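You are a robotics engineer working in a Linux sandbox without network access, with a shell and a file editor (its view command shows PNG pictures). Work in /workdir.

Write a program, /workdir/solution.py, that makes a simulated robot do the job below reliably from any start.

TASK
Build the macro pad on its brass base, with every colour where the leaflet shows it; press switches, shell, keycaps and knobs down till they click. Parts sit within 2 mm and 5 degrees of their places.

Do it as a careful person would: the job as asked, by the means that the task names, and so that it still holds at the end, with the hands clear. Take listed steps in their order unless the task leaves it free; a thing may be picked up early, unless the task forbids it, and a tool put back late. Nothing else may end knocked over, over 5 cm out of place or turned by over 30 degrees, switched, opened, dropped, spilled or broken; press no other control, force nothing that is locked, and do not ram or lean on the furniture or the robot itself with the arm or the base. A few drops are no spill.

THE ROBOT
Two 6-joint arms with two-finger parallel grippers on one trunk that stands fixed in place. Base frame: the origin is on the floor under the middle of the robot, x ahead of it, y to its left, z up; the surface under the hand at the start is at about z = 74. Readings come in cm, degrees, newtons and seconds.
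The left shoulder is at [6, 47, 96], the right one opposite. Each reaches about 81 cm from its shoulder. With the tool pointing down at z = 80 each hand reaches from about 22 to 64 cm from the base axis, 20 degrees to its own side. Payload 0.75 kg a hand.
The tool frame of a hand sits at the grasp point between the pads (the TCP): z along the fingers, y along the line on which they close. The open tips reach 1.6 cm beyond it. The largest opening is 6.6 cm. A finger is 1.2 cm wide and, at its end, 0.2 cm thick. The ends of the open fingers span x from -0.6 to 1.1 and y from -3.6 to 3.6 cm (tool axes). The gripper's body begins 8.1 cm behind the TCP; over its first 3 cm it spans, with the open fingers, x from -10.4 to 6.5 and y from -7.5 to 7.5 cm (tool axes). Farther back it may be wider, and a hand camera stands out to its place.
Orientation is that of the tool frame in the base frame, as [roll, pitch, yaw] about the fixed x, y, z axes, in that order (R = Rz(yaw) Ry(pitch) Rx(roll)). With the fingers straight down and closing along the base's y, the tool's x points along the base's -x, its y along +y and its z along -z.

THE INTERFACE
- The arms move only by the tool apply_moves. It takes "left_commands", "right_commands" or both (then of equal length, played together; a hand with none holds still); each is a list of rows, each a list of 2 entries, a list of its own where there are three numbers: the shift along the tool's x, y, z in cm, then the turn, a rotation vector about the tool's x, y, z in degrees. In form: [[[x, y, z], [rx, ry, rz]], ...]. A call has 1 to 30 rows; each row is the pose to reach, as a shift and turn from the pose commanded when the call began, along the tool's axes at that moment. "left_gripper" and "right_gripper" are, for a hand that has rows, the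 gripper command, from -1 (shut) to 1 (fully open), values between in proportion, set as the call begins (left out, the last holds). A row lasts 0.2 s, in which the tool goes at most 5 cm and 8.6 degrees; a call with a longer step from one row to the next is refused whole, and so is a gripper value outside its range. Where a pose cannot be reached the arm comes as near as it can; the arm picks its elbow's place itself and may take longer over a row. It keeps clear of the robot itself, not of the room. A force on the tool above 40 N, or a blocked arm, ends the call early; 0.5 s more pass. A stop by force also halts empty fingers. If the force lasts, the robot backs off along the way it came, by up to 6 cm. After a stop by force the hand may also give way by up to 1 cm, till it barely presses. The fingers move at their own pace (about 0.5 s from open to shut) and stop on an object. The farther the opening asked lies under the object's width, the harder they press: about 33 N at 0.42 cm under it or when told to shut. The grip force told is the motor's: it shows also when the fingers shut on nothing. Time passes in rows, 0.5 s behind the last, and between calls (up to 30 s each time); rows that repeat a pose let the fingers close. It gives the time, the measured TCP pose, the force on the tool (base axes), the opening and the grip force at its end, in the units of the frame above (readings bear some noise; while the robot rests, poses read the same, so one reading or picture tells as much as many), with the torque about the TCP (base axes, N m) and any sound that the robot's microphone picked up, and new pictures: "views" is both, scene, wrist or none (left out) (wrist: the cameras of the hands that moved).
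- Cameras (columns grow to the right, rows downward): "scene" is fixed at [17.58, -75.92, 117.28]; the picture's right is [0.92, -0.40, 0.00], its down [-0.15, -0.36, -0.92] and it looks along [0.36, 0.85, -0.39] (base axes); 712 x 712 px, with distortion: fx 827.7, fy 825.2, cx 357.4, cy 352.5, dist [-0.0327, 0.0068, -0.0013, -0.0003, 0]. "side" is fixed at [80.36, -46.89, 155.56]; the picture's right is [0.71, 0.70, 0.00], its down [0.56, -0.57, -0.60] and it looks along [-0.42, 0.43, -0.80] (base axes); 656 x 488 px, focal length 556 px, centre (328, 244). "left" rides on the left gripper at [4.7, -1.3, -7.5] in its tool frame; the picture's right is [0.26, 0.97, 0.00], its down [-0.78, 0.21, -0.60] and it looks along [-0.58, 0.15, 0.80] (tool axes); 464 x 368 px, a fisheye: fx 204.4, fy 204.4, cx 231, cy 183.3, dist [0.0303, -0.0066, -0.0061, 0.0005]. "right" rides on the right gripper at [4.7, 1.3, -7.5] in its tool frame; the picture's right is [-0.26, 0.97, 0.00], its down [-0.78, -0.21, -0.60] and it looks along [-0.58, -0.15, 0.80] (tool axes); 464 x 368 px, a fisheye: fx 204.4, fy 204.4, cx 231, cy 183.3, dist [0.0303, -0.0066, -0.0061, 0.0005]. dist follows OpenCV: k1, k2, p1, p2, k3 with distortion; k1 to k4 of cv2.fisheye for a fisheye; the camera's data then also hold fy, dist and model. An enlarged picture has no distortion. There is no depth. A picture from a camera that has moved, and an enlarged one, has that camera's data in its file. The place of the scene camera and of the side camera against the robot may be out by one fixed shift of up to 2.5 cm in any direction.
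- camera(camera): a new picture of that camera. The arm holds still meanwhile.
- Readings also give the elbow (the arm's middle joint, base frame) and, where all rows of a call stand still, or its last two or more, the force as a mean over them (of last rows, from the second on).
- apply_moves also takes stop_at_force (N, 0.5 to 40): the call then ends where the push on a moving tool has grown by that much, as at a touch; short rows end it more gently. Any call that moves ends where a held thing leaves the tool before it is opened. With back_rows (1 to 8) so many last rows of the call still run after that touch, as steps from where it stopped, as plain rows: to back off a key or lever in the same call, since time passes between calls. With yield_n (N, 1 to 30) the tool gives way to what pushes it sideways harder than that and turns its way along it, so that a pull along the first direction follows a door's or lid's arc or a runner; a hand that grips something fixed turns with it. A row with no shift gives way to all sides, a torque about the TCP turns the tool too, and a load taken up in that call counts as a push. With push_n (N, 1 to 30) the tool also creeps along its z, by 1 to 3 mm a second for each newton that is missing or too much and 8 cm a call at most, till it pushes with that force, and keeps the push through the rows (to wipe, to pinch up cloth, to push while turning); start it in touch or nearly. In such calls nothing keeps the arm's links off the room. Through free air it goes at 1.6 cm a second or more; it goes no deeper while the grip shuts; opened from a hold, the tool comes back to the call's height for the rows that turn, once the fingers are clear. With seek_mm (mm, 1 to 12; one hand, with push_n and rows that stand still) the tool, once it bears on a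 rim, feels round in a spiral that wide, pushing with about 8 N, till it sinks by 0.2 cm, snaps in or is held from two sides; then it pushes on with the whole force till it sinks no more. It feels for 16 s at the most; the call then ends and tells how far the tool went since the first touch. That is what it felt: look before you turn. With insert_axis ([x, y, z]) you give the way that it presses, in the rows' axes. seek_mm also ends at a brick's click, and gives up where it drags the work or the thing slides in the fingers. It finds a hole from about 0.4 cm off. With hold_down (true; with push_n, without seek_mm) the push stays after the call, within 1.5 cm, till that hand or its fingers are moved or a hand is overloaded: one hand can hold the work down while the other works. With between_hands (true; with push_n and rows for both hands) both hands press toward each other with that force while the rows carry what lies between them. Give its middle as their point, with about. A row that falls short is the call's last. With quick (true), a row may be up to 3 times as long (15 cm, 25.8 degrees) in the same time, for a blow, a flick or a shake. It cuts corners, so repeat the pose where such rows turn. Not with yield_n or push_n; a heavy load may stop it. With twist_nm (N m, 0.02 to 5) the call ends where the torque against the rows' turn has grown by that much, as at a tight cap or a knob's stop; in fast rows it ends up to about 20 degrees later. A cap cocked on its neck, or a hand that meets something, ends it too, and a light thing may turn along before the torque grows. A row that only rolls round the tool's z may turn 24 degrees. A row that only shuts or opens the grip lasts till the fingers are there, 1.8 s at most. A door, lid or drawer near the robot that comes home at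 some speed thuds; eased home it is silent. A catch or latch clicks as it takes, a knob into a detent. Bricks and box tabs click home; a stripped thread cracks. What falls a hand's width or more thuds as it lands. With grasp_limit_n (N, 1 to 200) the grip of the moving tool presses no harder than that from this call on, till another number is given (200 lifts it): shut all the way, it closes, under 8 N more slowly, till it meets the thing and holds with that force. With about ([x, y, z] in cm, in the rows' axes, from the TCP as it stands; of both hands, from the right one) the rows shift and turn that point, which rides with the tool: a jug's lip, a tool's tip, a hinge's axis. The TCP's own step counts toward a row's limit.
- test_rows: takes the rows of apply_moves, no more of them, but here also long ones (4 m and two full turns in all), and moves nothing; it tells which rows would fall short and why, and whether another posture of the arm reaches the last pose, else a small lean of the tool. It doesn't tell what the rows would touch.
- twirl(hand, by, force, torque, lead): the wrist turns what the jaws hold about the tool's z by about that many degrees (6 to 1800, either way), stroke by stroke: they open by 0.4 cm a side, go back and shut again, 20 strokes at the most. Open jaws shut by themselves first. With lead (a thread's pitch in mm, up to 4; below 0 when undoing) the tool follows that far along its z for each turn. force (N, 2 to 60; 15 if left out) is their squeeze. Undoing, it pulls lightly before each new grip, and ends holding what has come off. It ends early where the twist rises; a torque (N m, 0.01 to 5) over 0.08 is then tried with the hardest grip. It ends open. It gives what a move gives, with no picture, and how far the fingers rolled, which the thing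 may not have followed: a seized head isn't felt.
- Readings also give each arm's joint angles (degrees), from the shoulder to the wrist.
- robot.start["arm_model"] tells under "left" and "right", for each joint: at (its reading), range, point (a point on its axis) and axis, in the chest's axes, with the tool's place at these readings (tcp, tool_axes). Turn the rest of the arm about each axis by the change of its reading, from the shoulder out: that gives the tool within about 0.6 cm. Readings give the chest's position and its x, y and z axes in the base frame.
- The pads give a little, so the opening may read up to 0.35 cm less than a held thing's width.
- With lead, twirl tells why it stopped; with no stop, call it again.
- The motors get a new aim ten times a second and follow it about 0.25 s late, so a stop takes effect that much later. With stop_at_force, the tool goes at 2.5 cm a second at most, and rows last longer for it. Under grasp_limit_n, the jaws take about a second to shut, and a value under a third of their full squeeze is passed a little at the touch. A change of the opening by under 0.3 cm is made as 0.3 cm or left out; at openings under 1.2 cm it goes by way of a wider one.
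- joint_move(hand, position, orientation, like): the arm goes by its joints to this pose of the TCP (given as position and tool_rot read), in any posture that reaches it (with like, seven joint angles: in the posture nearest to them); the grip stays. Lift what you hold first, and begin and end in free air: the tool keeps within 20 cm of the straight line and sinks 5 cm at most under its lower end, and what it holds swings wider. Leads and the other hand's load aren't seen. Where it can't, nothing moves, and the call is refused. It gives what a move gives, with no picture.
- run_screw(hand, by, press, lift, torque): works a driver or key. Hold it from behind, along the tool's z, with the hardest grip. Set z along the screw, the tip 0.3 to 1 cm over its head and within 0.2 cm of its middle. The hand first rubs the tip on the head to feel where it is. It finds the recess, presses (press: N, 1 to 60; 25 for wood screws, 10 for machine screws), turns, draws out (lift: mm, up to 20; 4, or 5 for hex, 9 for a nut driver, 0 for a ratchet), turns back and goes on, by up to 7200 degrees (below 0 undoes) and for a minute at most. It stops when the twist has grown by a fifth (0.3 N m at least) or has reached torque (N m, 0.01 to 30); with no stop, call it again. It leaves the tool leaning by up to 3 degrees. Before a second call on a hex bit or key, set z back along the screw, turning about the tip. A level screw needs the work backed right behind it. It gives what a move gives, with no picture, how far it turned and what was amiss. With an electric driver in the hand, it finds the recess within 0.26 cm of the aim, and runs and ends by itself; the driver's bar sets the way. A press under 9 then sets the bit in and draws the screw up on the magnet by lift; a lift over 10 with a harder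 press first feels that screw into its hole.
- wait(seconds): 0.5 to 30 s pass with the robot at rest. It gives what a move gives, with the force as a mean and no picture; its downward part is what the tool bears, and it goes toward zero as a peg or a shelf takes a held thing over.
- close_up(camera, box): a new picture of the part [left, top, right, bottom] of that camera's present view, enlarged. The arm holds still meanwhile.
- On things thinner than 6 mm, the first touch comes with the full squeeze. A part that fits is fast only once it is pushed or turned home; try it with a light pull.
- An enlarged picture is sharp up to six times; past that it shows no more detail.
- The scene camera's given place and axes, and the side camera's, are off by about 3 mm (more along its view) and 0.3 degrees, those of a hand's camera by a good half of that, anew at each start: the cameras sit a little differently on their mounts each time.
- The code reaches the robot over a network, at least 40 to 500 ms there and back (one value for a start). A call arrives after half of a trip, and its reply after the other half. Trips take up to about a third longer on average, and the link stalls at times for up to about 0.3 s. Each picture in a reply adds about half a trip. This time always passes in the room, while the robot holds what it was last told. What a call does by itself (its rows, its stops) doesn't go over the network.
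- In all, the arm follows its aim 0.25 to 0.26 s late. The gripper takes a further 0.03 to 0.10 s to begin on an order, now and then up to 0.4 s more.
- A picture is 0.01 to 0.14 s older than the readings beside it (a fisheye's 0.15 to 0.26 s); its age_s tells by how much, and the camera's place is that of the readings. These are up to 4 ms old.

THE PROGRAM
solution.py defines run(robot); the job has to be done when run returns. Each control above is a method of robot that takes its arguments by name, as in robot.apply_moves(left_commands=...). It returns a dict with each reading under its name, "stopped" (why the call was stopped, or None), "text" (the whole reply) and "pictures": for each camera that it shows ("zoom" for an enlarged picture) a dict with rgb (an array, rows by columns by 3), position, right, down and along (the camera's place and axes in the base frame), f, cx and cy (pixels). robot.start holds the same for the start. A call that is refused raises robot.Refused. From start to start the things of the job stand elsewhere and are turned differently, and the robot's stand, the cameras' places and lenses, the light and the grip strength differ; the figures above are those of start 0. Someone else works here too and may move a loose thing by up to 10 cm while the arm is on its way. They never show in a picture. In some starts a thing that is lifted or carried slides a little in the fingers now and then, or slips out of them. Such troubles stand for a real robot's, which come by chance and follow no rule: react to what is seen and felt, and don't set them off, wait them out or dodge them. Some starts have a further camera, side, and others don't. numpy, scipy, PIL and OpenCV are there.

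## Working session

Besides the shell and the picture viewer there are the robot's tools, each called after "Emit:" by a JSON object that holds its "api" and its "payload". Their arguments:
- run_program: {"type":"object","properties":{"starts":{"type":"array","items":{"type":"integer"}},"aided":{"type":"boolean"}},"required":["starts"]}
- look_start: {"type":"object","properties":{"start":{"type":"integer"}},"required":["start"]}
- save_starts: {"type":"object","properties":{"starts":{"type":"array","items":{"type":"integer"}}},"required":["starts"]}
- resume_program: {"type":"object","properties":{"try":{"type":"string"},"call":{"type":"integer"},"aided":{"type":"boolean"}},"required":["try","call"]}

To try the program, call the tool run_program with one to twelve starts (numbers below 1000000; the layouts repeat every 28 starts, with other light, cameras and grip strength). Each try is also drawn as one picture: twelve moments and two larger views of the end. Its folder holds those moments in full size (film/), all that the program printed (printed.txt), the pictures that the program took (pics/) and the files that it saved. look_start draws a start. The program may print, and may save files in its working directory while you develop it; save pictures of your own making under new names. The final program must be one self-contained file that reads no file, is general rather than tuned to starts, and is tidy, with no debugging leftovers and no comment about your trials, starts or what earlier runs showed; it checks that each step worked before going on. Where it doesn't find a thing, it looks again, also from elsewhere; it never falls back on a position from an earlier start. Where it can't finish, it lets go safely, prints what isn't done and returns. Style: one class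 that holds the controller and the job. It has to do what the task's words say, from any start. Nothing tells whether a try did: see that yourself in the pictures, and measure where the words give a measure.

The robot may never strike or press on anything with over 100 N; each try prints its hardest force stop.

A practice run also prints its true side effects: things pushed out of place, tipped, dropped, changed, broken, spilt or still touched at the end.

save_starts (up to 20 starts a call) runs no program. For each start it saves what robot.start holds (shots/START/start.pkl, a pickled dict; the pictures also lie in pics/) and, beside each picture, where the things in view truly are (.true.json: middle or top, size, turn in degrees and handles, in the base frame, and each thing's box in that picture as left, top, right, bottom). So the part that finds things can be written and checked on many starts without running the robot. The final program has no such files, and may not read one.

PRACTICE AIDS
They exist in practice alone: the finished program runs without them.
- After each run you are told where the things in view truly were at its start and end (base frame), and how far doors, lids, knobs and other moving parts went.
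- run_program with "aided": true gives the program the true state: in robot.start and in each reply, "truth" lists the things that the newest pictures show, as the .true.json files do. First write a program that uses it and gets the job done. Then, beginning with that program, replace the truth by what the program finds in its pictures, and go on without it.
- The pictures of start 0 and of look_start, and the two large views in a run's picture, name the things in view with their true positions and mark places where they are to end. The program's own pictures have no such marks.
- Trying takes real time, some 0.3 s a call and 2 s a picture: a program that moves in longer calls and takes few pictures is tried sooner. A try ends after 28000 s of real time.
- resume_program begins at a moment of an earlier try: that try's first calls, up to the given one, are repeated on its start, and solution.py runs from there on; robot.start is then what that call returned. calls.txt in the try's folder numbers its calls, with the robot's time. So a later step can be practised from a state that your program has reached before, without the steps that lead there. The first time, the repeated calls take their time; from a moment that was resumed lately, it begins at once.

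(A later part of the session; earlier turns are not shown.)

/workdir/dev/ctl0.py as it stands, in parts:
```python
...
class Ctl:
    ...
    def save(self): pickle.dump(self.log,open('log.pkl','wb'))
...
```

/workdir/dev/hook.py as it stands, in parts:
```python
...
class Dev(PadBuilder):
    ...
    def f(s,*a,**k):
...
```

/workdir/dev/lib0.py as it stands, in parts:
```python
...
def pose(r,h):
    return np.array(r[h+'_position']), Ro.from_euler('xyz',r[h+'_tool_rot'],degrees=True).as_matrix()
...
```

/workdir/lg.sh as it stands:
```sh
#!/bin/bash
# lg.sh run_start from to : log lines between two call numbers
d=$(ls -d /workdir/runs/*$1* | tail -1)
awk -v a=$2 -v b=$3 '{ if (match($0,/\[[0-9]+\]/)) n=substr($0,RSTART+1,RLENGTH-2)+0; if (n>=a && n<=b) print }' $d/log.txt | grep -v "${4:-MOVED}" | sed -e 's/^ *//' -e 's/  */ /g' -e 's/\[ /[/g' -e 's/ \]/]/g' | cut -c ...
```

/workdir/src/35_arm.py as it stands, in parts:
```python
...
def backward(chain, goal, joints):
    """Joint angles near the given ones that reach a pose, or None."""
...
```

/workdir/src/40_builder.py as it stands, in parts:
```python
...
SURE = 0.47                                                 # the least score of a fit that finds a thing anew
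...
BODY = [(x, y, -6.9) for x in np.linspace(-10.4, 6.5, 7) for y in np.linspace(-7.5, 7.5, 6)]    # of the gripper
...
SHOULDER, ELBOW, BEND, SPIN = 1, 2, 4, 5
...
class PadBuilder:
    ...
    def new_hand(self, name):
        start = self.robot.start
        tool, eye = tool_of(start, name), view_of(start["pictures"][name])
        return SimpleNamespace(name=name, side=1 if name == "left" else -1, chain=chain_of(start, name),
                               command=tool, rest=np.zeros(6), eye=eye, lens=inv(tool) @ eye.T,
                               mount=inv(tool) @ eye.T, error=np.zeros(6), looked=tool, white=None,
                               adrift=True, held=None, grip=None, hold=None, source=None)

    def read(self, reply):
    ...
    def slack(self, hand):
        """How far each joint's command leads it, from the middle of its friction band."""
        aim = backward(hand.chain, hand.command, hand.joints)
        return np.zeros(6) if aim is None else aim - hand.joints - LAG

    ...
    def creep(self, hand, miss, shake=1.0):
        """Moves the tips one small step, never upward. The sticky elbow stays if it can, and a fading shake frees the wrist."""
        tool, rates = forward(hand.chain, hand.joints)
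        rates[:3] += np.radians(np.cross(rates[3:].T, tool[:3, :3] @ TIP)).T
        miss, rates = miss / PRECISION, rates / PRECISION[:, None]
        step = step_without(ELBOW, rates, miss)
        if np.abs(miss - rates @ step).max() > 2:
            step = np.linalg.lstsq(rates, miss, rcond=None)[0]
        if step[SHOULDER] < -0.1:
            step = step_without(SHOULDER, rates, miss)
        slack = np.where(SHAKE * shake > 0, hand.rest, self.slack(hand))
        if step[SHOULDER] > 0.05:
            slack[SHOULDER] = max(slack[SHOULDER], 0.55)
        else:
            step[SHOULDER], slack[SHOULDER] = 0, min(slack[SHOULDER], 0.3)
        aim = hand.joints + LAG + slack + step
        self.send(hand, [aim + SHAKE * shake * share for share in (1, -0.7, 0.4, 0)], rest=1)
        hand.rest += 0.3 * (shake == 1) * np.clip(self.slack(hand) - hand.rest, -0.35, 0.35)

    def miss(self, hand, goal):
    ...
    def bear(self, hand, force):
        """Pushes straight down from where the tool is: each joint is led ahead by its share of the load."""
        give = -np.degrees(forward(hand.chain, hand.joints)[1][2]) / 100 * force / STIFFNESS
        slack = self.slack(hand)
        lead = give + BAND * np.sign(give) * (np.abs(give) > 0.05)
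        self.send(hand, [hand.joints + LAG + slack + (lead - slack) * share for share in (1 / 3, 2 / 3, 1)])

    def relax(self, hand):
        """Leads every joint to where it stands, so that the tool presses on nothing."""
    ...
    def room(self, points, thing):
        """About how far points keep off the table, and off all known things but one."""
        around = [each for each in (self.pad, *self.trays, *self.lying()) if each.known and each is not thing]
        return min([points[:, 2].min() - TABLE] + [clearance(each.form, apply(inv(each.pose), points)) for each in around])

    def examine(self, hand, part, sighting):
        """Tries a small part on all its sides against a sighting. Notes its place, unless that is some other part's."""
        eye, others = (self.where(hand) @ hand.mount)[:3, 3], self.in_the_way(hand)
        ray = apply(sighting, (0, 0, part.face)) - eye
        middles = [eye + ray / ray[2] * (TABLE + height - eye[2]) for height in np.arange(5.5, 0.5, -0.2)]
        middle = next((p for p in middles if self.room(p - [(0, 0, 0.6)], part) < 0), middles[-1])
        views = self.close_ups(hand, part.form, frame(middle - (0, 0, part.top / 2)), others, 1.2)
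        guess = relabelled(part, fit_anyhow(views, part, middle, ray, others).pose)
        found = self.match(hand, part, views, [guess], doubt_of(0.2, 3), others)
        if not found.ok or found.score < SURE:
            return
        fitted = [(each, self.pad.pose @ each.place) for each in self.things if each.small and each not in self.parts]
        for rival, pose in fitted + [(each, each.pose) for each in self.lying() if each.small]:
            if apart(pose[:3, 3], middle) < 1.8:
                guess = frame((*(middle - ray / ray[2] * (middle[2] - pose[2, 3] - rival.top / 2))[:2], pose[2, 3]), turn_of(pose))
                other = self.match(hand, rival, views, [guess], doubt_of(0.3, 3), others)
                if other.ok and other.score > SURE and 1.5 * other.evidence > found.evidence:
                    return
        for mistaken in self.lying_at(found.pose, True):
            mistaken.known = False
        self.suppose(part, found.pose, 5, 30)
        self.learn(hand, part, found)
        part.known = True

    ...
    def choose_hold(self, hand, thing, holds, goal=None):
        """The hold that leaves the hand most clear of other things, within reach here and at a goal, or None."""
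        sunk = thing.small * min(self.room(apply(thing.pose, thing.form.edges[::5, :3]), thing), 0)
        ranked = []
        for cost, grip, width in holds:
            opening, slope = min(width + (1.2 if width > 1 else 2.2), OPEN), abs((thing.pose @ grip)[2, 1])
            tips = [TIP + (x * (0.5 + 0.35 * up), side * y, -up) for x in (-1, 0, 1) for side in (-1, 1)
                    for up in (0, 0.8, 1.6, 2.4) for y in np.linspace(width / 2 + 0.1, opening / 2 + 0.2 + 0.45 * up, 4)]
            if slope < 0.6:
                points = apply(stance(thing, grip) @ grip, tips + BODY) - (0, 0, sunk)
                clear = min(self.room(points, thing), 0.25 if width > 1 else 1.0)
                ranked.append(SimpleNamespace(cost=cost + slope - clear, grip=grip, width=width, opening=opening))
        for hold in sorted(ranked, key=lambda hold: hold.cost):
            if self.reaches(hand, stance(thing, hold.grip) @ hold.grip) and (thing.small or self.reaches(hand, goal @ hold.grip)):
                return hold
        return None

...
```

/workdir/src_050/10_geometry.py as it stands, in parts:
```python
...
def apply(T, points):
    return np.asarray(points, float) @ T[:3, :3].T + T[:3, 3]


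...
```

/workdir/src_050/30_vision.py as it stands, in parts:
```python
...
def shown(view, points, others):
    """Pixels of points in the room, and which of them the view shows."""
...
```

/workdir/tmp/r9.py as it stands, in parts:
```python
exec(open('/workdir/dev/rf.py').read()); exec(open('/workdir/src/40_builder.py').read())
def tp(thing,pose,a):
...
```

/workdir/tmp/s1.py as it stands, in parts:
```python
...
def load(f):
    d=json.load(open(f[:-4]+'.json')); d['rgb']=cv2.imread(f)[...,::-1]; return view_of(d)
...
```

```bash
cd /workdir; ./lg.sh 050_start260 548 792 | cut -c1-150
```

```text
[549] v152 measure_grip white switch [54.96 -29.08 77.07 -3.75 1.9 -93.1] d [0.1 0.04 0.01 -2.9 1.49 -2.46] 0.32 e34 0.3s 
[549] v153 measure_grip white switch [54.91 -29.07 77.07 -3.09 6.78 -90.79] d [0.05 0.05 0.01 -2.2 6.46 -0.31] 0.38 e56 0.5s 
[549] > insert right white switch
[551] v154 measure_grip white switch [28.17 -4.54 79.6 0.32 0.09 -90.41] d [0.02 0.03 -0.05 0.21 0.4 0.17] 0.41 e71 0.1s 
[553] v155 measure brass base [28.02 -3.35 74.03 -0.2 -0.43 -90.32] d [-0.03 -0.09 0.02 -0.2 -0.48 0.08] 0.68 e792 0.1s 
[553] v156 measure brass base [28.03 -3.35 74.03 -0.23 -0.75 -90.32] d [0.01 -0. -0. -0.03 -0.32 0.] 0.69 e817 1.4s 
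err [0.23 0.04 0.02 0.5] tilt 0.0/0 hand [0.44 -0.14 -0.25 -0.35 0.44 -3.52]
[557] lower 4 (1.7000000000000002, 0.12) [-0.05 -0.02 1.63 -0.49 0.1 0.1] [-1. -1.2 0.5] 1.36
[558] v157 measure_grip white switch [27.94 -4.52 77.29 1.54 0.98 -89.91] d [-0.02 0.05 -0.02 2.03 0.84 0.5] 0.35 e44 0.3s 
[558] v158 measure_grip white switch [27.92 -4.57 77.32 -0.04 1.49 -89.55] d [-0.04 -0. 0.01 0.46 1.35 0.84] 0.35 e43 0.5s 
[560] v159 measure brass base [27.98 -3.23 73.98 -0.08 -0.14 -90.44] d [-0.06 0.03 -0.03 -0.08 -0.19 0.05] 0.67 e838 0.1s 
err [0.23 0.04 0.02 0.45] tilt 0.0/0 hand [0.49 -0.17 -0.23 -0.22 0.45 -3.61]
[566] lower 6 (0.9, 0.04) [0. -0.03 0.93 0.88 -0.45 0.14] [-1.1 -1.3 0.] 1.36
[568] lower 2 (0.15, 0.2, 0.5, 0.16) [0. 0.03 0.89 0.98 -0.46 -0.16] [-0.7 -1.2 0.8] 1.36
[568] > stir right
[570] v160 measure_grip white switch [28.07 -4.52 76.47 1.3 0.08 -90.17] d [-0.01 -0. 0. 0.31 0.48 0.34] 0.37 e53 0.2s 
[570] v161 measure_grip white switch [28.05 -4.57 76.49 -0.79 0.76 -89.86] d [-0.03 -0.05 0.02 -1.77 1.16 0.65] 0.37 e52 0.5s 
[572] v162 measure brass base [28. -3.24 74.02 -0.1 -0.02 -90.45] d [-0.02 0.02 0.01 -0.1 -0.06 0.09] 0.66 e675 0.2s 
err [0.2 0.06 0.02 0.54] tilt 0.0/0 hand [0.49 -0.17 -0.23 -0.16 0.41 -3.61]
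[574] lower 2 (0.15, 0.2, 0.5, 0.16) [0.08 0. 0.75 1.25 -0.43 -0.02] [0.1 -0.3 0.8] 1.34
[574] > stir right
[576] v163 measure_grip white switch [28.09 -4.52 76.23 1.22 -0.23 -90.36] d [-0.01 0. -0. 0.07 0.25 0.12] 0.38 e55 0.2s 
[576] v164 measure_grip white switch [28.09 -4.52 76.23 1.24 -0.13 -90.36] d [-0.01 0. -0. 0.09 0.35 0.12] 0.38 e56 0.5s 
[578] v165 measure brass base [27.99 -3.26 74.03 -0.26 -0.08 -90.39] d [-0.02 -0.02 0.02 -0.27 -0.12 0.07] 0.65 e645 0.2s 
err [0.18 0.04 0.02 0.6] tilt 0.0/0 hand [0.49 -0.18 -0.24 -0.03 0.33 -3.62]
[581] lower 3 (0.15, 0.2, 0.5, 0.16) [0.19 -0.04 0.5 1.14 -0.51 -0.08] [-0.2 -2. 3.6] 1.34
[581] TROUBLE in insert: the white switch doesn't slide into its place 
[581] > recover
== assemble white switch: call 583 t 946
[583] > assemble white switch
[583] > ready_pad right
[583] > insert right white switch
[585] v166 measure_grip white switch [27.82 -4.78 79.47 -2.28 -0.1 -90.29] d [0. -0.04 0.01 -2.04 -0.15 0.09] 0.40 e65 0.2s 
[587] v167 measure brass base [27.94 -3.33 73.98 -0.15 0.11 -90.3] d [-0.04 -0.08 -0.04 -0.15 0.07 0.09] 0.68 e820 0.2s 
[587] v168 measure brass base [27.94 -3.34 73.97 -0.18 0.14 -90.31] d [-0. -0. -0. -0.03 0.02 -0.] 0.69 e840 1.3s 
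err [0.17 0.02 0.02 0.62] tilt 0.0/0 hand [0.41 -0.16 -0.2 -0.58 0.33 -3.58]
[591] lower 4 (1.7000000000000002, 0.12) [0.02 0.01 1.76 -1.92 0.88 0.15] [-0.2 -2.1 0.9] 1.34
[592] v169 measure_grip white switch [27.94 -4.61 77.43 -1.99 0.6 -90.08] d [0.01 -0. 0. -0.07 -0.32 0.15] 0.36 e47 0.2s 
[592] v170 measure_grip white switch [27.94 -4.61 77.43 -1.99 0.5 -90.15] d [0.01 -0. 0. -0.07 -0.42 0.08] 0.36 e47 0.4s 
[594] v171 measure brass base [27.98 -3.27 74.05 -0.32 -0.24 -90.37] d [0.01 0. 0.03 -0.32 -0.29 0.01] 0.65 e768 0.2s 
err [0.16 0.03 0.02 0.61] tilt 0.0/0 hand [0.41 -0.18 -0.23 -0.3 0.24 -3.6]
[600] lower 6 (0.9, 0.04) [0.01 0.05 0.92 -1.77 0.87 -0.51] [0.1 -0.3 -1.] 1.34
[602] lower 2 (0.15, 0.2, 0.5, 0.16) [0.03 0.05 0.91 -1.78 0.76 -0.11] [-0.2 -0.6 0.8] 1.34
[602] > stir right
[604] v172 measure_grip white switch [28. -4.55 76.57 -1.5 1.12 -90.47] d [-0.02 -0.02 0.04 0.17 0.31 -0.09] 0.37 e53 0.2s 
[604] v173 measure_grip white switch [28. -4.55 76.57 -1.43 1.11 -90.52] d [-0.02 -0.02 0.04 0.24 0.3 -0.14] 0.38 e53 0.5s 
[606] v174 measure brass base [27.98 -3.25 74.03 -0.13 -0.3 -90.39] d [0.02 0.02 0.02 -0.14 -0.34 0.] 0.64 e696 0.3s 
err [0.17 0.05 0.02 0.61] tilt 0.0/0 hand [0.42 -0.18 -0.24 -0.09 0.27 -3.61]
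[608] lower 2 (0.15, 0.2, 0.5, 0.16) [0.13 0.08 0.86 -1.54 0.78 -0.21] [-1. -2. 1.1] 1.34
[608] > stir right
[610] v175 measure_grip white switch [28.14 -4.59 76.32 -0.22 0.42 -90.68] d [0.02 0.04 -0.03 1.71 -0.51 -0.19] 0.38 e55 0.3s 
[610] v176 measure_grip white switch [28.14 -4.59 76.32 -0.15 0.34 -90.72] d [0.02 0.05 -0.03 1.78 -0.6 -0.22] 0.38 e55 0.6s 
[612] v177 measure brass base [27.97 -3.23 74.01 -0.11 -0.22 -90.49] d [-0.01 0.02 -0.01 -0.12 -0.27 -0.09] 0.63 e629 0.2s 
err [0.16 0.07 0.02 0.51] tilt 0.0/0 hand [0.42 -0.18 -0.23 0.07 0.28 -3.61]
[616] lower 4 (0.15, 0.2, 0.5, 0.16) [0.09 0.03 0.51 -0.48 0.13 -0.1] [-1.7 -4.7 5.8] 1.34
[616] TROUBLE in insert: the white switch doesn't slide into its place 
[616] > recover
[618] > put_down right
[629] lower 10 (0.8, 0.05) [0.05 0.09 0.89 0.02 -0.13 0.1] [-2.5 -0.8 0.6] 1.34
[635] lower 5 (0.8, 0.05) [0. -0.02 0.85 0.02 0.07 0.2] [0.6 0.3 0.4] 1.34
[640] lower 5 (0, 0.2) [0.18 -0.03 0.27 -0.09 -0.22 -0.1] [-4. -2.9 7.2] 1.34
[640] > let_go right
== assemble white switch: call 643 t 1050
[643] > assemble white switch
[643] > lies_ready right white switch
[643] > track_down right white switch [55.27 -29.06 75.42]
[643] > look_out right [55.27 -29.06 74.]
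[646] > look_out right [45.39 -25.42 74.]
[649] v178 examine white switch [45.09 -25.41 77.46 -130.07 -48.69 -157.22] d [-0.01 -0. 0.01 -0.35 0.67 0.13] 0.21 e-10 0.2s NO
[649] > look_out right [49.94 -33.35 74.]
[652] v179 examine white switch [49.82 -33.13 75.76 6.41 179.21 -92.06] d [0. 0. -0. -0.26 0.27 0.25] 0.32 e24 0.2s 
[652] > look_out right [45.26 -32.31 74.]
[654] > look_out right [56.83 -28.93 74.]
[657] v180 examine white switch [56.21 -28.78 74.97 25.71 71.18 159.3] d [-0. -0. 0.01 0.04 -0.02 0.03] 0.56 e78 0.1s 
[657] > ready_pad right
[657] > fetch right white switch
[657] > seize right white switch hold [-0.29 0. 0.69 0. 75.68 0.] cost -0.09
[660] v181 measure white switch [56.23 -28.55 74.86 22.95 71.88 165.16] d [0.02 0.23 -0.11 1.28 -0.7 0.29] 0.58 e102 0.1s 
[660] v182 measure white switch [56.24 -28.55 74.83 22.27 72.08 166.71] d [0.01 -0. -0.03 0.36 -0.16 0.05] 0.58 e103 0.3s 
err [-0.06 0.2 0.7 274.6] tilt 75.9/77 hand [0.47 -0.23 -0.2 0.2 0.68 -3.58]
[663] lower 3 (np.float64(1.7400000000000002), 0.2) [0.03 0.07 1.8 0.04 -0.36 0.14] [2.2 0.5 0.4] 2.81
[664] v183 measure white switch [56.18 -28.61 74.98 23.47 72.82 164.46] d [-0.06 -0.01 0.08 0.13 0.62 0.03] 0.52 e106 0.0s 
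[664] v184 measure white switch [56.17 -28.61 75. 23.39 73.27 164.81] d [-0.01 0. 0.02 0.18 0.36 0.02] 0.53 e110 0.3s 
err [-0.11 0.22 0.75 273.34] tilt 76.2/77 hand [0.47 -0.19 -0.23 -0.04 0.73 -3.69]
[669] lower 5 (0, 0.08) [0.02 -0.06 0.01 -0.13 -0.15 -0.28] [-1.6 -0.4 -0.1] 2.81
grip 1.45 [3.9 2.2 -0.1]
[672] > put_down right
[681] lower 7 (0.8, 0.05) [-0.03 -0.03 0.83 1.13 -0.5 0.35] [-0.4 0.7 -1.6] 1.45
[687] lower 6 (0, 0.2) [0.12 -0.01 0.17 2.07 -0.99 0.52] [0. 0.1 -0.5] 1.45
[687] > let_go right
[690] > track_down right white switch [36.5 -27.64 74.48]
[690] > look_out right [36.5 -27.64 74.]
[694] > look_out right [45.21 -25.43 74.]
[697] v185 examine white switch [45.32 -25.37 76.92 141.21 27.54 -169.29] d [-0. 0. -0. -0.19 0.02 0.02] 0.19 e-13 0.2s NO
[697] > look_out right [49.63 -33.36 74.]
[700] v186 examine white switch [49.59 -33.19 75.79 168.97 -10.3 -2.78] d [-0.01 -0.01 0.03 0.48 0.19 0.85] 0.28 e10 0.1s NO
[700] > look_out right [43.91 -16.59 74.]
[703] v187 examine white switch [44.18 -17.32 74.39 -78.23 4.5 -96.36] d [0.12 -0.59 -0.17 -0.3 0.74 0.28] 0.38 e33 0.1s 
[704] v188 examine white switch [42.29 -17.33 74.59 -74.55 -22.3 -75.56] d [0.21 -0.57 -0.05 1.66 -0.6 -1.33] 0.09 e-33 0.1s NO
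[704] > look_out right [30. -25. 74.]
[707] > look_out right [28.05 -10.31 74.]
[710] v189 examine white switch [29.35 -12.51 75.68 -76.84 -15.4 -60.24] d [-0. -0. -0. 0.04 0.93 0.1] 0.36 e31 0.2s NO
[711] v190 examine white switch [26.95 -8.9 78.56 112.36 -31.96 150.28] d [-0. -0.01 0.02 -0.16 -0.12 -0.04] 0.32 e20 0.4s 
[711] > look_out right [29.48 -11.35 74.]
[714] v191 examine white switch [28.26 -9.7 75.32 3.86 -167.15 90.41] d [0. 0.01 -0.02 0.32 0.1 -0.1] 0.42 e48 0.1s 
[715] v192 examine white switch [28.25 -12.73 77.12 -62.87 0.5 -89.52] d [0.07 -0.02 0.05 -0.37 0.19 0.13] 0.33 e25 0.3s 
[715] > look_out right [37.28 -27.86 74.]
[718] v193 examine white switch [37.19 -28. 74.24 -28.72 14.61 -117.39] d [-0. -0. 0. -0.12 -0.12 -0.06] 0.60 e105 0.1s 
[718] > seize right white switch hold [0. 0. 0.38 0. 0. 0.] cost -0.25
[721] v194 measure white switch [36.97 -27.71 74.09 -28.21 16.45 -116.63] d [-0.22 0.29 -0.14 0.57 1.94 -0.5] 0.46 e95 0.1s 
[721] v195 measure white switch [36.96 -27.7 74.1 -28.23 16.89 -116.37] d [-0.01 0. 0.01 0.03 0.51 -0.04] 0.49 e112 0.6s 
err [0.06 -0.2 0.5 0.63] tilt 32.9/32 hand [0.47 -0.19 -0.23 -0.04 0.73 -3.69]
[724] lower 3 (np.float64(1.7400000000000002), 0.2) [-0. -0.02 1.76 0.96 -0.7 0.04] [-0.7 -0.4 0.5] 2.81
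[725] v196 measure white switch [37.03 -27.72 74.15 -28.67 17.29 -116.21] d [0.06 -0.01 0.04 -0.41 0.45 0.02] 0.47 e124 0.1s 
err [0.16 -0.22 0.52 0.17] tilt 33.0/32 hand [0.47 -0.19 -0.24 -0.51 0.06 -3.79]
[729] lower 4 (0, 0.08) [-0.05 -0.01 0.06 1.51 -1.55 0.28] [-0.1 0.1 0.] 2.81
grip 1.45 [-0.8 -0.1 1.3]
[732] v197 measure_grip white switch [37.05 -27.74 76.95 -31.72 14.16 -117.91] d [0.03 0.03 0.09 -2.63 -0.68 1.42] 0.37 e60 0.4s 
[732] v198 measure_grip white switch [37.05 -27.74 76.95 -31.88 13.96 -118.06] d [0.03 0.02 0.09 -2.8 -0.92 1.47] 0.37 e60 0.8s 
[732] > insert right white switch
[734] v199 measure_grip white switch [27.77 -4.82 79.35 0.62 -0.28 -90.74] d [0. -0. 0.02 0.82 -0.22 -0.11] 0.38 e64 0.3s 
[734] v200 measure_grip white switch [27.78 -4.76 79.33 3.7 -0.43 -90.59] d [0.01 0.06 -0.01 3.9 -0.37 0.03] 0.38 e65 0.7s 
[736] v201 measure brass base [28.08 -3.31 74.01 0.13 0.19 -90.56] d [0.12 -0.09 -0.01 0.12 0.14 -0.04] 0.64 e741 0.3s 
[736] v202 measure brass base [28.08 -3.32 74.01 0.16 0.34 -90.56] d [-0. -0. 0. 0.04 0.15 0.] 0.64 e745 2.2s 
err [0.22 0.03 0.02 0.57] tilt 0.0/0 hand [0.34 -0.15 -0.22 -0.59 0.5 -3.46]
[740] lower 4 (1.7000000000000002, 0.12) [-0.02 -0.04 1.69 0.46 -0.28 0.12] [-2.1 -4. 0.4] 1.45
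[741] v203 measure_grip white switch [27.99 -4.5 77.32 3.21 -0.43 -90.24] d [0.01 0.07 -0.04 2.74 -0.2 0.06] 0.42 e84 0.1s 
[743] v204 measure brass base [28.01 -3.28 74.01 0.06 0.1 -90.39] d [-0.01 -0.01 -0.01 0.06 0.05 0.05] 0.60 e729 0.2s 
err [0.22 0.03 0.02 0.58] tilt 0.1/0 hand [0.34 -0.14 -0.21 -0.64 0.51 -3.48]
[750] lower 7 (0.9, 0.04) [0.06 0.1 0.99 1.06 -0.59 0.05] [0.8 2.1 1.1] 1.45
[756] lower 5 (0.9, 0.04) [-0.04 -0.02 0.96 0.67 -0.29 0.05] [-0.1 0.2 -0.1] 1.45
[758] lower 2 (0.15, 0.2, 0.5, 0.16) [0.02 0. 0.93 0.77 -0.49 -0.15] [0.9 -0.9 1.] 1.45
[758] > stir right
[760] v205 measure_grip white switch [28.17 -4.48 76.56 1.13 -0.5 -90.58] d [-0. -0. 0.02 0.16 0.04 -0.11] 0.46 e108 0.1s 
[762] v206 measure brass base [27.97 -3.27 74.02 0.06 0.22 -90.45] d [-0.06 -0. 0.01 0.06 0.17 -0.03] 0.61 e655 0.3s 
err [0.17 0.02 0.02 0.55] tilt 0.1/0 hand [0.34 -0.14 -0.22 -0.75 0.49 -3.48]
[764] lower 2 (0.15, 0.2, 0.5, 0.16) [0.06 0.03 0.81 1.09 -0.56 0.07] [-1. 0.3 1.3] 1.45
[764] > stir right
[766] v207 measure_grip white switch [28.01 -4.42 76.31 1.22 -0.68 -90.41] d [0.01 0. -0.01 0.12 -0.17 -0.04] 0.48 e116 0.1s 
[768] v208 measure brass base [27.98 -3.26 74.01 0.11 0.2 -90.44] d [0.01 0.02 -0. 0.1 0.15 0.01] 0.59 e649 0.7s 
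err [0.18 0.04 0.02 0.56] tilt 0.1/0 hand [0.34 -0.14 -0.22 -0.85 0.49 -3.48]
[773] lower 5 (0.15, 0.2, 0.5, 0.16) [-0.06 0.03 0.22 0.97 -0.41 -0.07] [-1. -1. 6.] 1.45
[774] v209 measure_grip white switch [27.9 -4.48 75.91 0.71 -0.39 -90.42] d [-0. -0.02 0.02 -0.26 -0.03 0.08] 0.47 e111 0.1s 
[774] > let_go right
[779] v210 measure brass base [28.06 -3.25 74. -0.15 0.12 -90.45] d [0.07 0.01 -0.02 -0.15 0.07 -0.02] 0.60 e882 0.9s 
err [0.26 0.06 0.02 0.55] tilt 0.1/0 hand [0.34 -0.14 -0.21 -0.84 0.39 -3.47]
[780] v211 measure white switch [27.99 -4.49 75.91 0.91 2.61 -89.71] d [0.08 -0.01 0. 0.12 3.09 0.86] 0.54 e147 0.1s 
[780] v212 measure white switch [27.99 -4.5 75.91 0.76 2.78 -89.64] d [-0. -0. -0. -0.14 0.17 0.07] 0.54 e146 0.6s 
err [0.16 0.11 0.41 1.23] tilt 2.7/0 hand [0.31 -0.13 -0.21 -0.86 0.39 -3.53]
SITS True [0.08 0.02 -0.16 0.] 0
[780] > tap right white switch
[785] lower 4 (0.55,) [-0.03 -0.03 0.53 0.45 -0.23 -0.22] [-1.8 -4.3 0.6] 0.0
[789] lower 4 (0, 0.2) [-0.04 0.04 0.12 0.45 -0.23 -0.02] [-0.4 -2.3 5.5] 0.0
SOUND 790 heard: snap
[790] bear 8 dz -0.13 [3.5 4.9 17.4] 0.0
== assemble cream shell: call 792 t 1427
[792] > assemble cream shell
[792] > lies_ready left cream shell
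[792] > ready_pad left
```

```bash
cd /workdir; cat tmp/j.py; python3 -W ignore tmp/j.py 050_start260 1 553 582 | cut -c1-170
```

```text
exec(open('/workdir/dev/rf.py').read())
run=sorted(glob.glob(f'/workdir/runs/*{sys.argv[1]}*'))[-1]; h=int(sys.argv[2]); a,b=map(int,sys.argv[3:5])
st=pickle.load(open(sorted(glob.glob(run+'/state_*'))[0],'rb')); ch=st['hands'][h].chain
LAG=np.array([-0.06,-1.15,-0.3,0,0,0]); J=pickle.load(open(run+'/joints.pkl','rb'))
for k in range(1,len(J)-1):
    n=J[k][0]
    if a<=n<=b:
        q0,_,_,_=J[k-1][2][h]; q,f,T,C0=J[k][2][h]; C=J[k+1][2][h][3]; aim0=backward(ch,C0,q); aim=backward(ch,C,q)
        print(n,'p',T[:3,3],'dq',q-q0,'daim',aim-aim0,'slack',aim-q-LAG,f.round())
554 p [27.3  -4.39 81.05] dq [ 0.42  0.76  0.34 -0.72 -0.3   0.77] daim [ 0.27  3.15  0.   -0.77 -0.32  0.72] slack [-0.01  1.13 -0.17  0.15 -0.34 -0.17] [-1. -0.  1.]
555 p [27.21 -4.34 80.3 ] dq [ 0.07  0.92  0.01  0.1  -0.74  0.07] daim [ 0.09  0.9  -0.   -0.29 -0.88  0.31] slack [ 0.01  1.11 -0.18 -0.24 -0.48  0.07] [-1. -3.  1.]
556 p [27.35 -4.11 79.95] dq [ 0.06  0.51 -0.08 -0.42 -1.01  0.22] daim [-0.01  0.44 -0.   -0.09 -0.5   0.09] slack [-0.06  1.05 -0.1   0.09  0.02 -0.06] [0. 0. 1.]
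557 p [27.31 -4.25 79.55] dq [ 0.02  0.44  0.1  -0.16 -0.11  0.22] daim [-0.01  0.35 -0.   -0.06 -0.21  0.06] slack [-0.09  0.96 -0.2   0.19 -0.07 -0.23] [-1. -1.  0.]
561 p [27.29 -4.23 79.15] dq [ 0.5   0.55 -0.03 -1.53 -0.31  1.99] daim [ 0.61  0.52 -0.   -1.79 -0.43  2.08] slack [ 0.03  0.93 -0.17 -0.07 -0.19 -0.14] [-1. -2.  1.]
562 p [27.17 -4.16 78.86] dq [ 0.29  0.42 -0.09 -0.43 -0.16  0.68] daim [ 0.16  0.41 -0.   -0.52 -0.3   0.65] slack [-0.1   0.92 -0.08 -0.16 -0.32 -0.17] [-0. -2.  2.]
563 p [27.23 -4.06 78.9 ] dq [ 0.05 -0.05  0.04 -0.26 -0.35  0.46] daim [ 0.03 -0.62  0.   -0.16  0.1   0.12] slack [-0.12  0.35 -0.11 -0.06  0.12 -0.51] [1. 1. 0.]
564 p [27.31 -4.17 78.86] dq [-0.08 -0.    0.11 -0.2   0.   -0.26] daim [-0.02  0.32  0.   -0.06 -0.05  0.02] slack [-0.06  0.67 -0.22  0.07  0.07 -0.23] [-1. -1.  0.]
565 p [27.28 -4.16 78.84] dq [-0.01  0.02 -0.01  0.15 -0.   -0.3 ] daim [ 0.01 -0.37  0.   -0.06 -0.02 -0.01] slack [-0.04  0.28 -0.21 -0.13  0.05  0.06] [1. 2. 0.]
566 p [27.29 -4.21 78.83] dq [ 0.03 -0.02  0.07 -0.19  0.02  0.25] daim [-0.   -0.    0.    0.    0.02 -0.  ] slack [-0.07  0.29 -0.28  0.07  0.05 -0.19] [-1. -1.  0.]
567 p [27.38 -4.11 78.83] dq [ 0.01  0.02  0.01 -0.27 -0.38  0.44] daim [ 0.01  0.46  0.   -0.07 -0.24  0.13] slack [-0.07  0.74 -0.29  0.27  0.2  -0.49] [-0.  1.  1.]
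568 p [27.29 -4.15 78.79] dq [ 0.01  0.08 -0.11  0.28  0.33 -0.11] daim [ 0.01  0.19  0.   -0.04 -0.05  0.11] slack [-0.07  0.84 -0.18 -0.05 -0.18 -0.27] [-1. -1.  1.]
569 p [27.36 -4.2  78.7 ] dq [-0.11  0.07  0.09  0.01 -0.19 -0.3 ] daim [-0. -0.  0. -0. -0.  0.] slack [ 0.04  0.78 -0.27 -0.06  0.01  0.03] [-1. -2.  0.]
573 p [27.35 -4.1  78.69] dq [ 0.26  0.07 -0.05 -0.69 -0.13  0.92] daim [ 0.22  0.23  0.   -0.61 -0.08  0.74] slack [-0.    0.94 -0.21  0.02  0.06 -0.16] [ 1. -1.  1.]
574 p [27.34 -4.14 78.65] dq [ 0.01  0.04  0.02 -0.07  0.05  0.15] daim [ 0.06  0.21 -0.   -0.17  0.06  0.23] slack [ 0.04  1.11 -0.24 -0.08  0.06 -0.08] [ 0. -0.  1.]
575 p [27.37 -4.19 78.46] dq [-0.    0.2   0.08 -0.22 -0.22  0.17] daim [-0. -0.  0. -0. -0.  0.] slack [ 0.05  0.91 -0.32  0.13  0.28 -0.25] [-0. -2.  2.]
579 p [27.38 -4.2  78.41] dq [ 0.05  0.09 -0.05 -0.2   0.05  0.38] daim [ 0.15  0.22  0.   -0.51 -0.28  0.57] slack [ 0.15  1.03 -0.27 -0.17 -0.05 -0.05] [-0. -3.  2.]
580 p [27.42 -4.18 78.42] dq [ 0.04  0.    0.   -0.25 -0.07  0.11] daim [ 0.02  0.21  0.   -0.06  0.02  0.12] slack [ 0.13  1.24 -0.27  0.02  0.05 -0.04] [-1. -1.  7.]
581 p [27.43 -4.19 78.42] dq [ 0.    0.04 -0.08 -0.04  0.13  0.01] daim [ 0.02  0.2   0.   -0.07  0.01  0.03] slack [ 0.14  1.41 -0.19 -0.01 -0.08 -0.01] [-0. -2.  4.]
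582 p [27.43 -4.19 78.42] dq [ 0.04 -0.02  0.04 -0.14 -0.05  0.14] daim [-0.14 -1.41  0.19  0.01  0.08  0.01] slack [-0.04  0.02 -0.04  0.14  0.05 -0.14] [0. 4. 3.]
```

```bash
cd /workdir; cat > tmp/ed.py <<'E'
exec(open('/workdir/dev/rf.py').read())
LAG=np.array([-0.06,-1.15,-0.3,0,0,0])
allr=[]
for run in sorted(glob.glob(f'/workdir/runs/{sys.argv[1]}_*')):
    st=pickle.load(open(sorted(glob.glob(run+'/state_*'))[0],'rb')); J=pickle.load(open(run+'/joints.pkl','rb'))
    out=[]
    for h in (0,1):
        ch=st['hands'][h].chain; rows=[]; edge=None
        for k in range(1,len(J)-1):
            q0,_,_,_=J[k-1][2][h]; q,f,T,C0=J[k][2][h]; C=J[k+1][2][h][3]
            if J[k][1]!='apply_moves' or np.allclose(C,C0): continue
            aim0=backward(ch,C0,q); aim=backward(ch,C,q)
            if aim is None or aim0 is None: continue
            da=(aim-aim0); dq=q-q0; sl=(aim-q-LAG)[1]
            if abs(da[2])<0.01 and abs(da[1])<2 and T[2,3]<82:
                if edge is not None and da[1]>0.05: allr.append((h,T[0,3]<33,(aim-q0-LAG)[1]-edge,dq[1],f[2],(aim-q0-LAG)[1],edge))
                if dq[1]>0.2 and f[2]<3: edge=sl; rows.append((T[0,3]<33,sl))
            else:
                if np.abs(dq).max()>5: edge=None
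        rows=np.array(rows)
        out+=[f"{np.percentile(rows[rows[:,0]==p,1],[10,50,90]).round(2)}" for p in (1,0)]
    print(run[-3:],*out)
A=np.array(allr,float); np.save('/workdir/tmp/ed.npy',A)
B=A[A[:,4]<3]
for name,col in (('lead over last edge',2),('lead',5)):
  print(name)
  for lo in np.arange(-0.6,0.8,0.1)+(0.8 if col==5 else 0):
    m=(B[:,col]>=lo)&(B[:,col]<lo+.1)
    if m.sum()>3: print(f'{lo:.1f} n{m.sum()}',np.percentile(B[m,3],[2,10,50,90,98]).round(2))
E
python3 -W ignore tmp/ed.py 050
```

```text
236 [0.59 0.82 1.02] [0.53 0.84 0.98] [0.52 0.7  0.9 ] [0.66 0.85 1.01]
251 [0.31 0.58 0.8 ] [0.19 0.59 0.9 ] [0.46 0.72 0.91] [0.56 0.8  0.99]
252 [0.32 0.63 0.93] [0.35 0.63 0.94] [0.57 0.78 0.94] [0.52 0.7  0.93]
253 [0.58 0.7  0.92] [0.4  0.86 1.05] [0.56 0.73 0.94] [0.74 0.93 1.12]
254 [0.37 0.5  0.65] [0.51 0.7  0.85] [0.27 0.49 0.62] [0.54 0.71 0.83]
255 [0.37 0.6  0.82] [0.37 0.65 0.91] [0.4  0.59 0.77] [0.37 0.56 0.78]
256 [0.32 0.52 0.77] [0.41 0.69 0.95] [0.45 0.56 0.75] [0.37 0.65 0.88]
257 [0.37 0.55 0.75] [0.22 0.54 0.77] [0.23 0.47 0.72] [0.5  0.73 0.97]
258 [0.45 0.63 0.88] [0.47 0.64 0.86] [0.35 0.6  0.77] [0.45 0.67 0.86]
259 [0.34 0.52 0.71] [0.46 0.71 0.85] [0.34 0.49 0.62] [0.4  0.55 0.7 ]
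260 [0.34 0.56 0.78] [0.38 0.61 0.84] [0.74 0.99 1.2 ] [0.77 1.06 1.22]
261 [0.18 0.4  0.58] [0.52 0.75 0.86] [0.51 0.63 0.84] [0.53 0.69 0.85]
lead over last edge
-0.4 n8 [-0.03 -0.01  0.02  0.05  0.05]
-0.3 n15 [-0.02 -0.    0.02  0.13  0.18]
-0.2 n25 [-0.04 -0.02  0.03  0.12  0.22]
-0.1 n61 [-0.09 -0.04  0.03  0.19  0.29]
-0.0 n99 [-0.03  0.    0.08  0.3   0.44]
0.1 n461 [-0.02  0.01  0.13  0.3   0.41]
0.2 n528 [-0.02  0.05  0.21  0.42  0.57]
0.3 n1075 [0.04 0.12 0.33 0.54 0.67]
0.4 n598 [0.07 0.17 0.4  0.59 0.73]
0.5 n352 [0.14 0.27 0.49 0.72 0.85]
0.6 n180 [0.11 0.27 0.52 0.74 0.87]
0.7 n79 [0.2  0.4  0.63 0.85 1.02]
lead
0.6 n137 [-0.06 -0.    0.1   0.32  0.44]
0.7 n457 [-0.03  0.01  0.13  0.33  0.47]
0.8 n610 [-0.02  0.05  0.26  0.5   0.67]
0.9 n621 [0.   0.07 0.29 0.53 0.71]
1.0 n510 [0.02 0.1  0.33 0.54 0.67]
1.1 n411 [0.04 0.17 0.39 0.6  0.79]
1.2 n305 [0.06 0.18 0.4  0.63 0.81]
1.3 n228 [0.07 0.19 0.48 0.76 0.96]
1.4 n149 [0.16 0.28 0.58 0.88 1.02]
1.5 n119 [0.29 0.38 0.67 0.95 1.13]
```

```bash
cd /workdir
python3 - <<'E'
p='src/40_builder.py'; s=open(p).read()
def rep(a,b):
    global s
    assert s.count(a)==1,(a,s.count(a)); s=s.replace(a,b)
rep("command=tool, rest=np.zeros(6), eye=eye,","command=tool, rest=np.zeros(6), friction=0.7, eye=eye,")
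rep("max(slack[SHOULDER], 0.55)","max(slack[SHOULDER], hand.friction - 0.15)")
rep("min(slack[SHOULDER], 0.3)\n        aim = hand.joints + LAG + slack + step\n","min(slack[SHOULDER], hand.friction - 0.4)\n        before, aim = hand.joints, hand.joints + LAG + slack + step\n")
rep("""        hand.rest += 0.3 * (shake == 1) * np.clip(self.slack(hand) - hand.rest, -0.35, 0.35)
""","""        slack = self.slack(hand)
        hand.rest += 0.3 * (shake == 1) * np.clip(slack - hand.rest, -0.35, 0.35)
        if hand.joints[SHOULDER] - before[SHOULDER] > 0.2:
            hand.friction += 0.15 * np.clip(slack[SHOULDER] - hand.friction, -0.3, 0.3)
""")
rep("""        if not found.ok or found.score < SURE:
            return
""","""        if not found.ok or found.score < SURE or self.sunk(part, found.pose) > 0.7:
            return
""")
rep("""    def examine(self, hand, part, sighting):""","""    def sunk(self, part, pose):
        \"\"\"How deep a part would lie in the table or in another thing at a pose.\"\"\"
        return max(-self.room(apply(pose, part.form.edges[::5, :3]), part), 0)

    def examine(self, hand, part, sighting):""")
rep("""        sunk = thing.small * min(self.room(apply(thing.pose, thing.form.edges[::5, :3]), thing), 0)
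        ranked = []
""","""        sunk, ranked = thing.small * self.sunk(thing, thing.pose), []
""")
rep("tips + BODY) - (0, 0, sunk)","tips + BODY) + (0, 0, sunk)")
open(p,'w').write(s)
E
ls start0/pics; grep -h "examine" runs/0[45]*/log.txt | grep -v NO | awk '{print}' | wc -l; grep -h "examine" runs/0[45]*/log.txt | grep -v NO | sed -e 's/  */ /g' -e 's/\[ /[/g' | awk '{ for(i=1;i<=NF;i++) if ($i ~ /^e[0-9]/) s=$(i-1); if (s>0.47) print $4,$5,$6,$7,$8,$9,$10,s }'
```

```text
000_left.json
000_left.png
000_right.json
000_right.png
000_scene.json
000_scene.png
000_side.json
000_side.png
46
gold knob [35.78 -32.13 75.6 -103.1 78.01 0.63
gold knob [32.91 -30.03 74.52 -1.2 -0.6 0.74
gold knob [35.35 -31.2 74.98 -121.81 41.16 0.68
teal switch [35.25 -33.88 74.51 12.75 -139.56 0.63
teal switch [35.67 -36.07 73.8 -33.16 -1.05 0.56
teal switch [36.18 -37. 73.84 -32.38 2.16 0.55
red keycap [49.14 -23.92 74.13 -0.87 -0.09 0.86
red keycap [42.88 -21.34 74.17 -0.83 1.16 0.86
blue keycap [42.52 -12.19 73.8 -0.46 -0.55 0.87
gold knob [34.09 -28.78 75.19 -159.16 84.05 0.67
gold knob [33.11 -27.29 74.63 30.99 83.36 0.68
gold knob [34.99 -27.59 73.47 -1.07 0.01 0.74
orange switch [47.9 -10.89 75.29 -0.1 -1.37 0.65
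red keycap [29.23 -1.37 78.55 126.42 -21.05 0.53
pink switch [28.77 -2.08 75.64 0.26 -1.02 0.56
teal switch [55.88 -22.61 76.17 69.53 -124.44 0.61
teal switch [38.2 -20.79 74.07 -30.52 5.56 0.62
teal switch [28.45 3.24 75.81 -22.02 0.99 0.56
teal switch [54.43 -32.22 75.33 0.45 -1.91 0.54
red keycap [20.45 -0.45 74.65 136.59 -0.44 0.66
red keycap [27.3 -1.72 77.37 -18.08 62.57 0.60
pink switch [28.59 -1.43 75.68 1.53 1.19 0.50
red keycap [20.44 -0.44 74.58 135.45 -2.91 0.66
red keycap [20.39 -0.39 74.62 134.76 -4.31 0.68
white switch [29.01 -9.04 73.4 5.19 -4.82 0.52
white switch [45.95 -14.54 74.28 24.9 20.45 0.48
green keycap [38.9 -6.14 75.01 -157.56 84.92 0.85
green keycap [35.85 1.41 75.01 -155.82 87.37 0.84
green keycap [36.72 -12.36 74.82 -175.35 33.16 0.83
green keycap [36.47 -13.54 74.2 21.51 135.95 0.72
green keycap [36.45 -13.58 73.14 0.65 0.16 0.85
red keycap [49.92 -24.36 74.67 -0.03 0.68 0.86
white switch [56.21 -28.78 74.97 25.71 71.18 0.56
white switch [37.19 -28. 74.24 -28.72 14.61 0.60
orange switch [43.58 -10.16 75.64 172.42 18.03 0.62
orange switch [37.47 -3.08 74.65 -108.13 92.42 0.59
orange switch [37.16 -2.69 74.06 -20.01 -26.07 0.59
blue keycap [42.01 -10.52 74.27 -0.12 1.09 0.86
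```

View /workdir/start0/pics/000_scene.png

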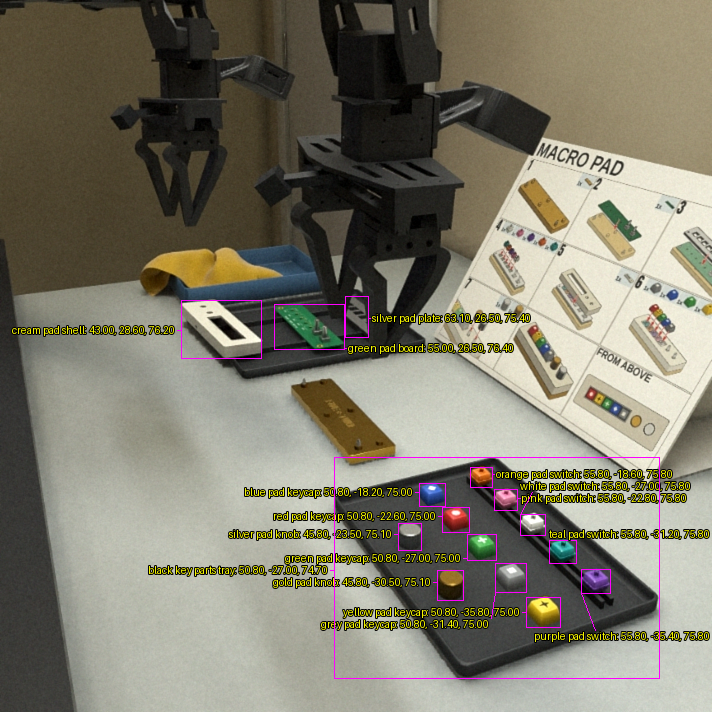

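```bash
cd /workdir; python3 - <<'E'
p='src/40_builder.py'; s=open(p).read()
def rep(a,b):
    global s
    assert s.count(a)==1,(a,s.count(a)); s=s.replace(a,b)
rep("""        if not found.ok or found.score < SURE or self.sunk(part, found.pose) > 0.7:
            return
""","""        crown = apply(found.pose, [(0, 0, part.top / 2)]) + (0, 0, 0.6)
        if not found.ok or found.score < SURE or not shown(hand.eye, crown, [(self.pad.form, self.pad.pose)])[1].all():
            return
""")
rep("""    def sunk(self, part, pose):
        \"\"\"How deep a part would lie in the table or in another thing at a pose.\"\"\"
        return max(-self.room(apply(pose, part.form.edges[::5, :3]), part), 0)

""","")
rep("""        sunk, ranked = thing.small * self.sunk(thing, thing.pose), []
""","""        sunk = thing.small * min(self.room(apply(thing.pose, thing.form.edges[::5, :3]), thing), 0)
        ranked = []
""")
rep("tips + BODY) + (0, 0, sunk)","tips + BODY) - (0, 0, sunk)")
open(p,'w').write(s)
E
diff -r src src_050; ./lg.sh 050_start252 0 3000 | grep "TROUBLE\|STOPPED" ; ./lg.sh 050_start256 0 3000 | grep "TROUBLE\|STOPPED"; ./lg.sh 050_start261 0 3000 | grep "TROUBLE\|STOPPED"; grep -h "> seize right" runs/050_*/log.txt | grep -v "hold \[ *-*0\. *-*0\. *0\.[0-9]* *-*0\. *-*0\. *-*0\. *\]" | grep -v "tray\|base" | sed -e 's/  */ /g' | cut -c1-120
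```

```text
diff -r src/40_builder.py src_050/40_builder.py
92c92
<                                command=tool, rest=np.zeros(6), friction=0.7, eye=eye, lens=inv(tool) @ eye.T,
---
>                                command=tool, rest=np.zeros(6), eye=eye, lens=inv(tool) @ eye.T,
288c288
<             slack[SHOULDER] = max(slack[SHOULDER], hand.friction - 0.15)
---
>             slack[SHOULDER] = max(slack[SHOULDER], 0.55)
290,291c290,291
<             step[SHOULDER], slack[SHOULDER] = 0, min(slack[SHOULDER], hand.friction - 0.4)
<         before, aim = hand.joints, hand.joints + LAG + slack + step
---
>             step[SHOULDER], slack[SHOULDER] = 0, min(slack[SHOULDER], 0.3)
>         aim = hand.joints + LAG + slack + step
293,296c293
<         slack = self.slack(hand)
<         hand.rest += 0.3 * (shake == 1) * np.clip(slack - hand.rest, -0.35, 0.35)
<         if hand.joints[SHOULDER] - before[SHOULDER] > 0.2:
<             hand.friction += 0.15 * np.clip(slack[SHOULDER] - hand.friction, -0.3, 0.3)
---
>         hand.rest += 0.3 * (shake == 1) * np.clip(self.slack(hand) - hand.rest, -0.35, 0.35)
601,602c598
<         crown = apply(found.pose, [(0, 0, part.top / 2)]) + (0, 0, 0.6)
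<         if not found.ok or found.score < SURE or not shown(hand.eye, crown, [(self.pad.form, self.pad.pose)])[1].all():
---
>         if not found.ok or found.score < SURE:
STOPPED 250 stopped in row 7 (left hand): the held thing left the tool; the commanded pose is now the measured one
[250] TROUBLE in insert: stopped in row 7 (left hand): the held thing left the tool; the commanded pose is now the measured one 
STOPPED 697 stopped in row 15 (right hand): the held thing left the tool; the commanded pose is now the measured one
[697] TROUBLE in insert: stopped in row 15 (right hand): the held thing left the tool; the commanded pose is now the measured one 
[709] TROUBLE in seize: the green keycap isn't where it was 
STOPPED 314 stopped in row 4 (right hand): the held thing left the tool; the commanded pose is now the measured one
[314] TROUBLE in insert: stopped in row 4 (right hand): the held thing left the tool; the commanded pose is now the measured one 
 [377] > seize right orange switch hold [ 0. 0. 0.38 0. 0. 90. ] cost -0.19
 [455] > seize right white switch hold [ 0. 0. 0.38 0. 0. -90. ] cost -0.20
 [706] > seize right green keycap hold [ -0. 0. 0.69 -173.25 0. 180. ] cost 0.37
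 [717] > seize right green keycap hold [ 0. 0.01 0.89 0. 179.99 90. ] cost 0.43
 [806] > seize right green keycap hold [ 0. 0. 0.69 0. 173.23 90. ] cost 0.38
 [837] > seize right green keycap hold [-0.29 0. 0.65 0. 71.6 0. ] cost -0.08
 [657] > seize right white switch hold [-0.29 0. 0.69 0. 75.68 0. ] cost -0.09
 [323] > seize right orange switch hold [ -0.15 0. 1.02 -173.44 0. 180. ] cost 0.27
 [363] > seize right orange switch hold [-0.1 0. 0.79 0. 74.98 0. ] cost -0.01
```

```bash
cd /workdir; for r in runs/050_start2*; do echo $r $(grep -A60 "== assemble gold" $r/log.txt | grep -m1 "err" | sed -e 's/  */ /g' | cut -c1-40) / $(grep -A60 "== assemble silver knob" $r/log.txt | grep -m1 "err"| sed -e 's/  */ /g' | cut -c1-40) $(grep "SITS" $r/log.txt | tail -2 | sed -e 's/  */ /g' | awk '{print $(NF-2),$(NF-1)}'); done; grep -h "key parts tray" runs/050_start25[25]/log.txt | cut -c1-140; grep "silver pad knob" runs/050_start252/log.txt | cut -c1-140
```

```text
runs/050_start236 err [-0.1 -0.19 0.08 -1.27] tilt 0.6/0 / err [-0.19 -0.25 0.02 -1.23] tilt 0.3/0 1. ] 1. ]
runs/050_start251 err [ 0.08 0.4 -0.09 -2.93] tilt 0.4/0 / err [ 0.07 0.43 0.09 -3.03] tilt 0.3/0 4. ] 4. ]
runs/050_start252 err [ 0.6 0.39 -0.24 -0.78] tilt 0.7/0 / err [ 0.56 0.38 -0.2 -0.8 ] tilt 0.9/0 2. ] 19. ]
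runs/050_start253 err [ 0.78 0.84 0. -1.38] tilt 0.2/0 ha / err [ 0.68 0.82 0.15 -0.42] tilt 0.2/0 1. ] 1. ]
runs/050_start254 err [-0.88 -0.74 -0.23 1.79] tilt 0.7/0 / err [-0.75 -0.81 -0.24 2.76] tilt 0.4/0 -5. ] -4. ]
runs/050_start255 err [-0.92 0.21 -0.14 5.22] tilt 0.3/0 / err [-0.85 0.09 -0.03 5.29] tilt 0.6/0 -9. ] -8. ]
runs/050_start256 err [-0.85 0.18 -0.02 -0.31] tilt 1.1/0 / err [-0.86 0.12 -0.09 -0.25] tilt 0.6/0 -1. ] -1. ]
runs/050_start257 err [-0.15 0.14 0.21 0.4 ] tilt 0.4/0 h / err [-0.17 0.15 0.19 0.39] tilt 0.3/0 h -1. ] -2. ]
runs/050_start258 err [-0.07 -0.68 0.25 -0.12] tilt 1.1/0 / err [-0.13 -0.65 0.1 -0.14] tilt 0.5/0 1. ] 1. ]
runs/050_start259 err [-0. 0.29 0.06 -0.74] tilt 0.8/0 ha / err [-0.01 0.22 0. -0.74] tilt 0.5/0 ha -1. ] 0. ]
runs/050_start260 err [ 0.46 -0.15 -0.32 1.57] tilt 1.2/0 / err [ 0.38 -0.11 -0.08 1.51] tilt 1.1/0 -1. ] -1. ]
runs/050_start261 err [ 0.4 0.55 -0.14 -1.67] tilt 0.5/0 / err [ 0.33 0.52 -0.18 -1.63] tilt 0.5/0 3. ] 2. ]
   MOVED 1179 silver pad knob [29.6, -10.7, 77.6] -65.0 -> [31.4, -7.0, 77.6] -75.0 tilt 0 [76.9, 78.4]
   MOVED 1180 silver pad knob [31.4, -7.0, 77.6] -75.0 -> [46.8, -6.8, 77.6] -77.0 tilt 1 [76.9, 78.4]
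   MOVED 1181 silver pad knob [46.8, -6.8, 77.6] -77.0 -> [47.5, -6.8, 77.7] -78.0 tilt 1 [76.9, 78.4]
```

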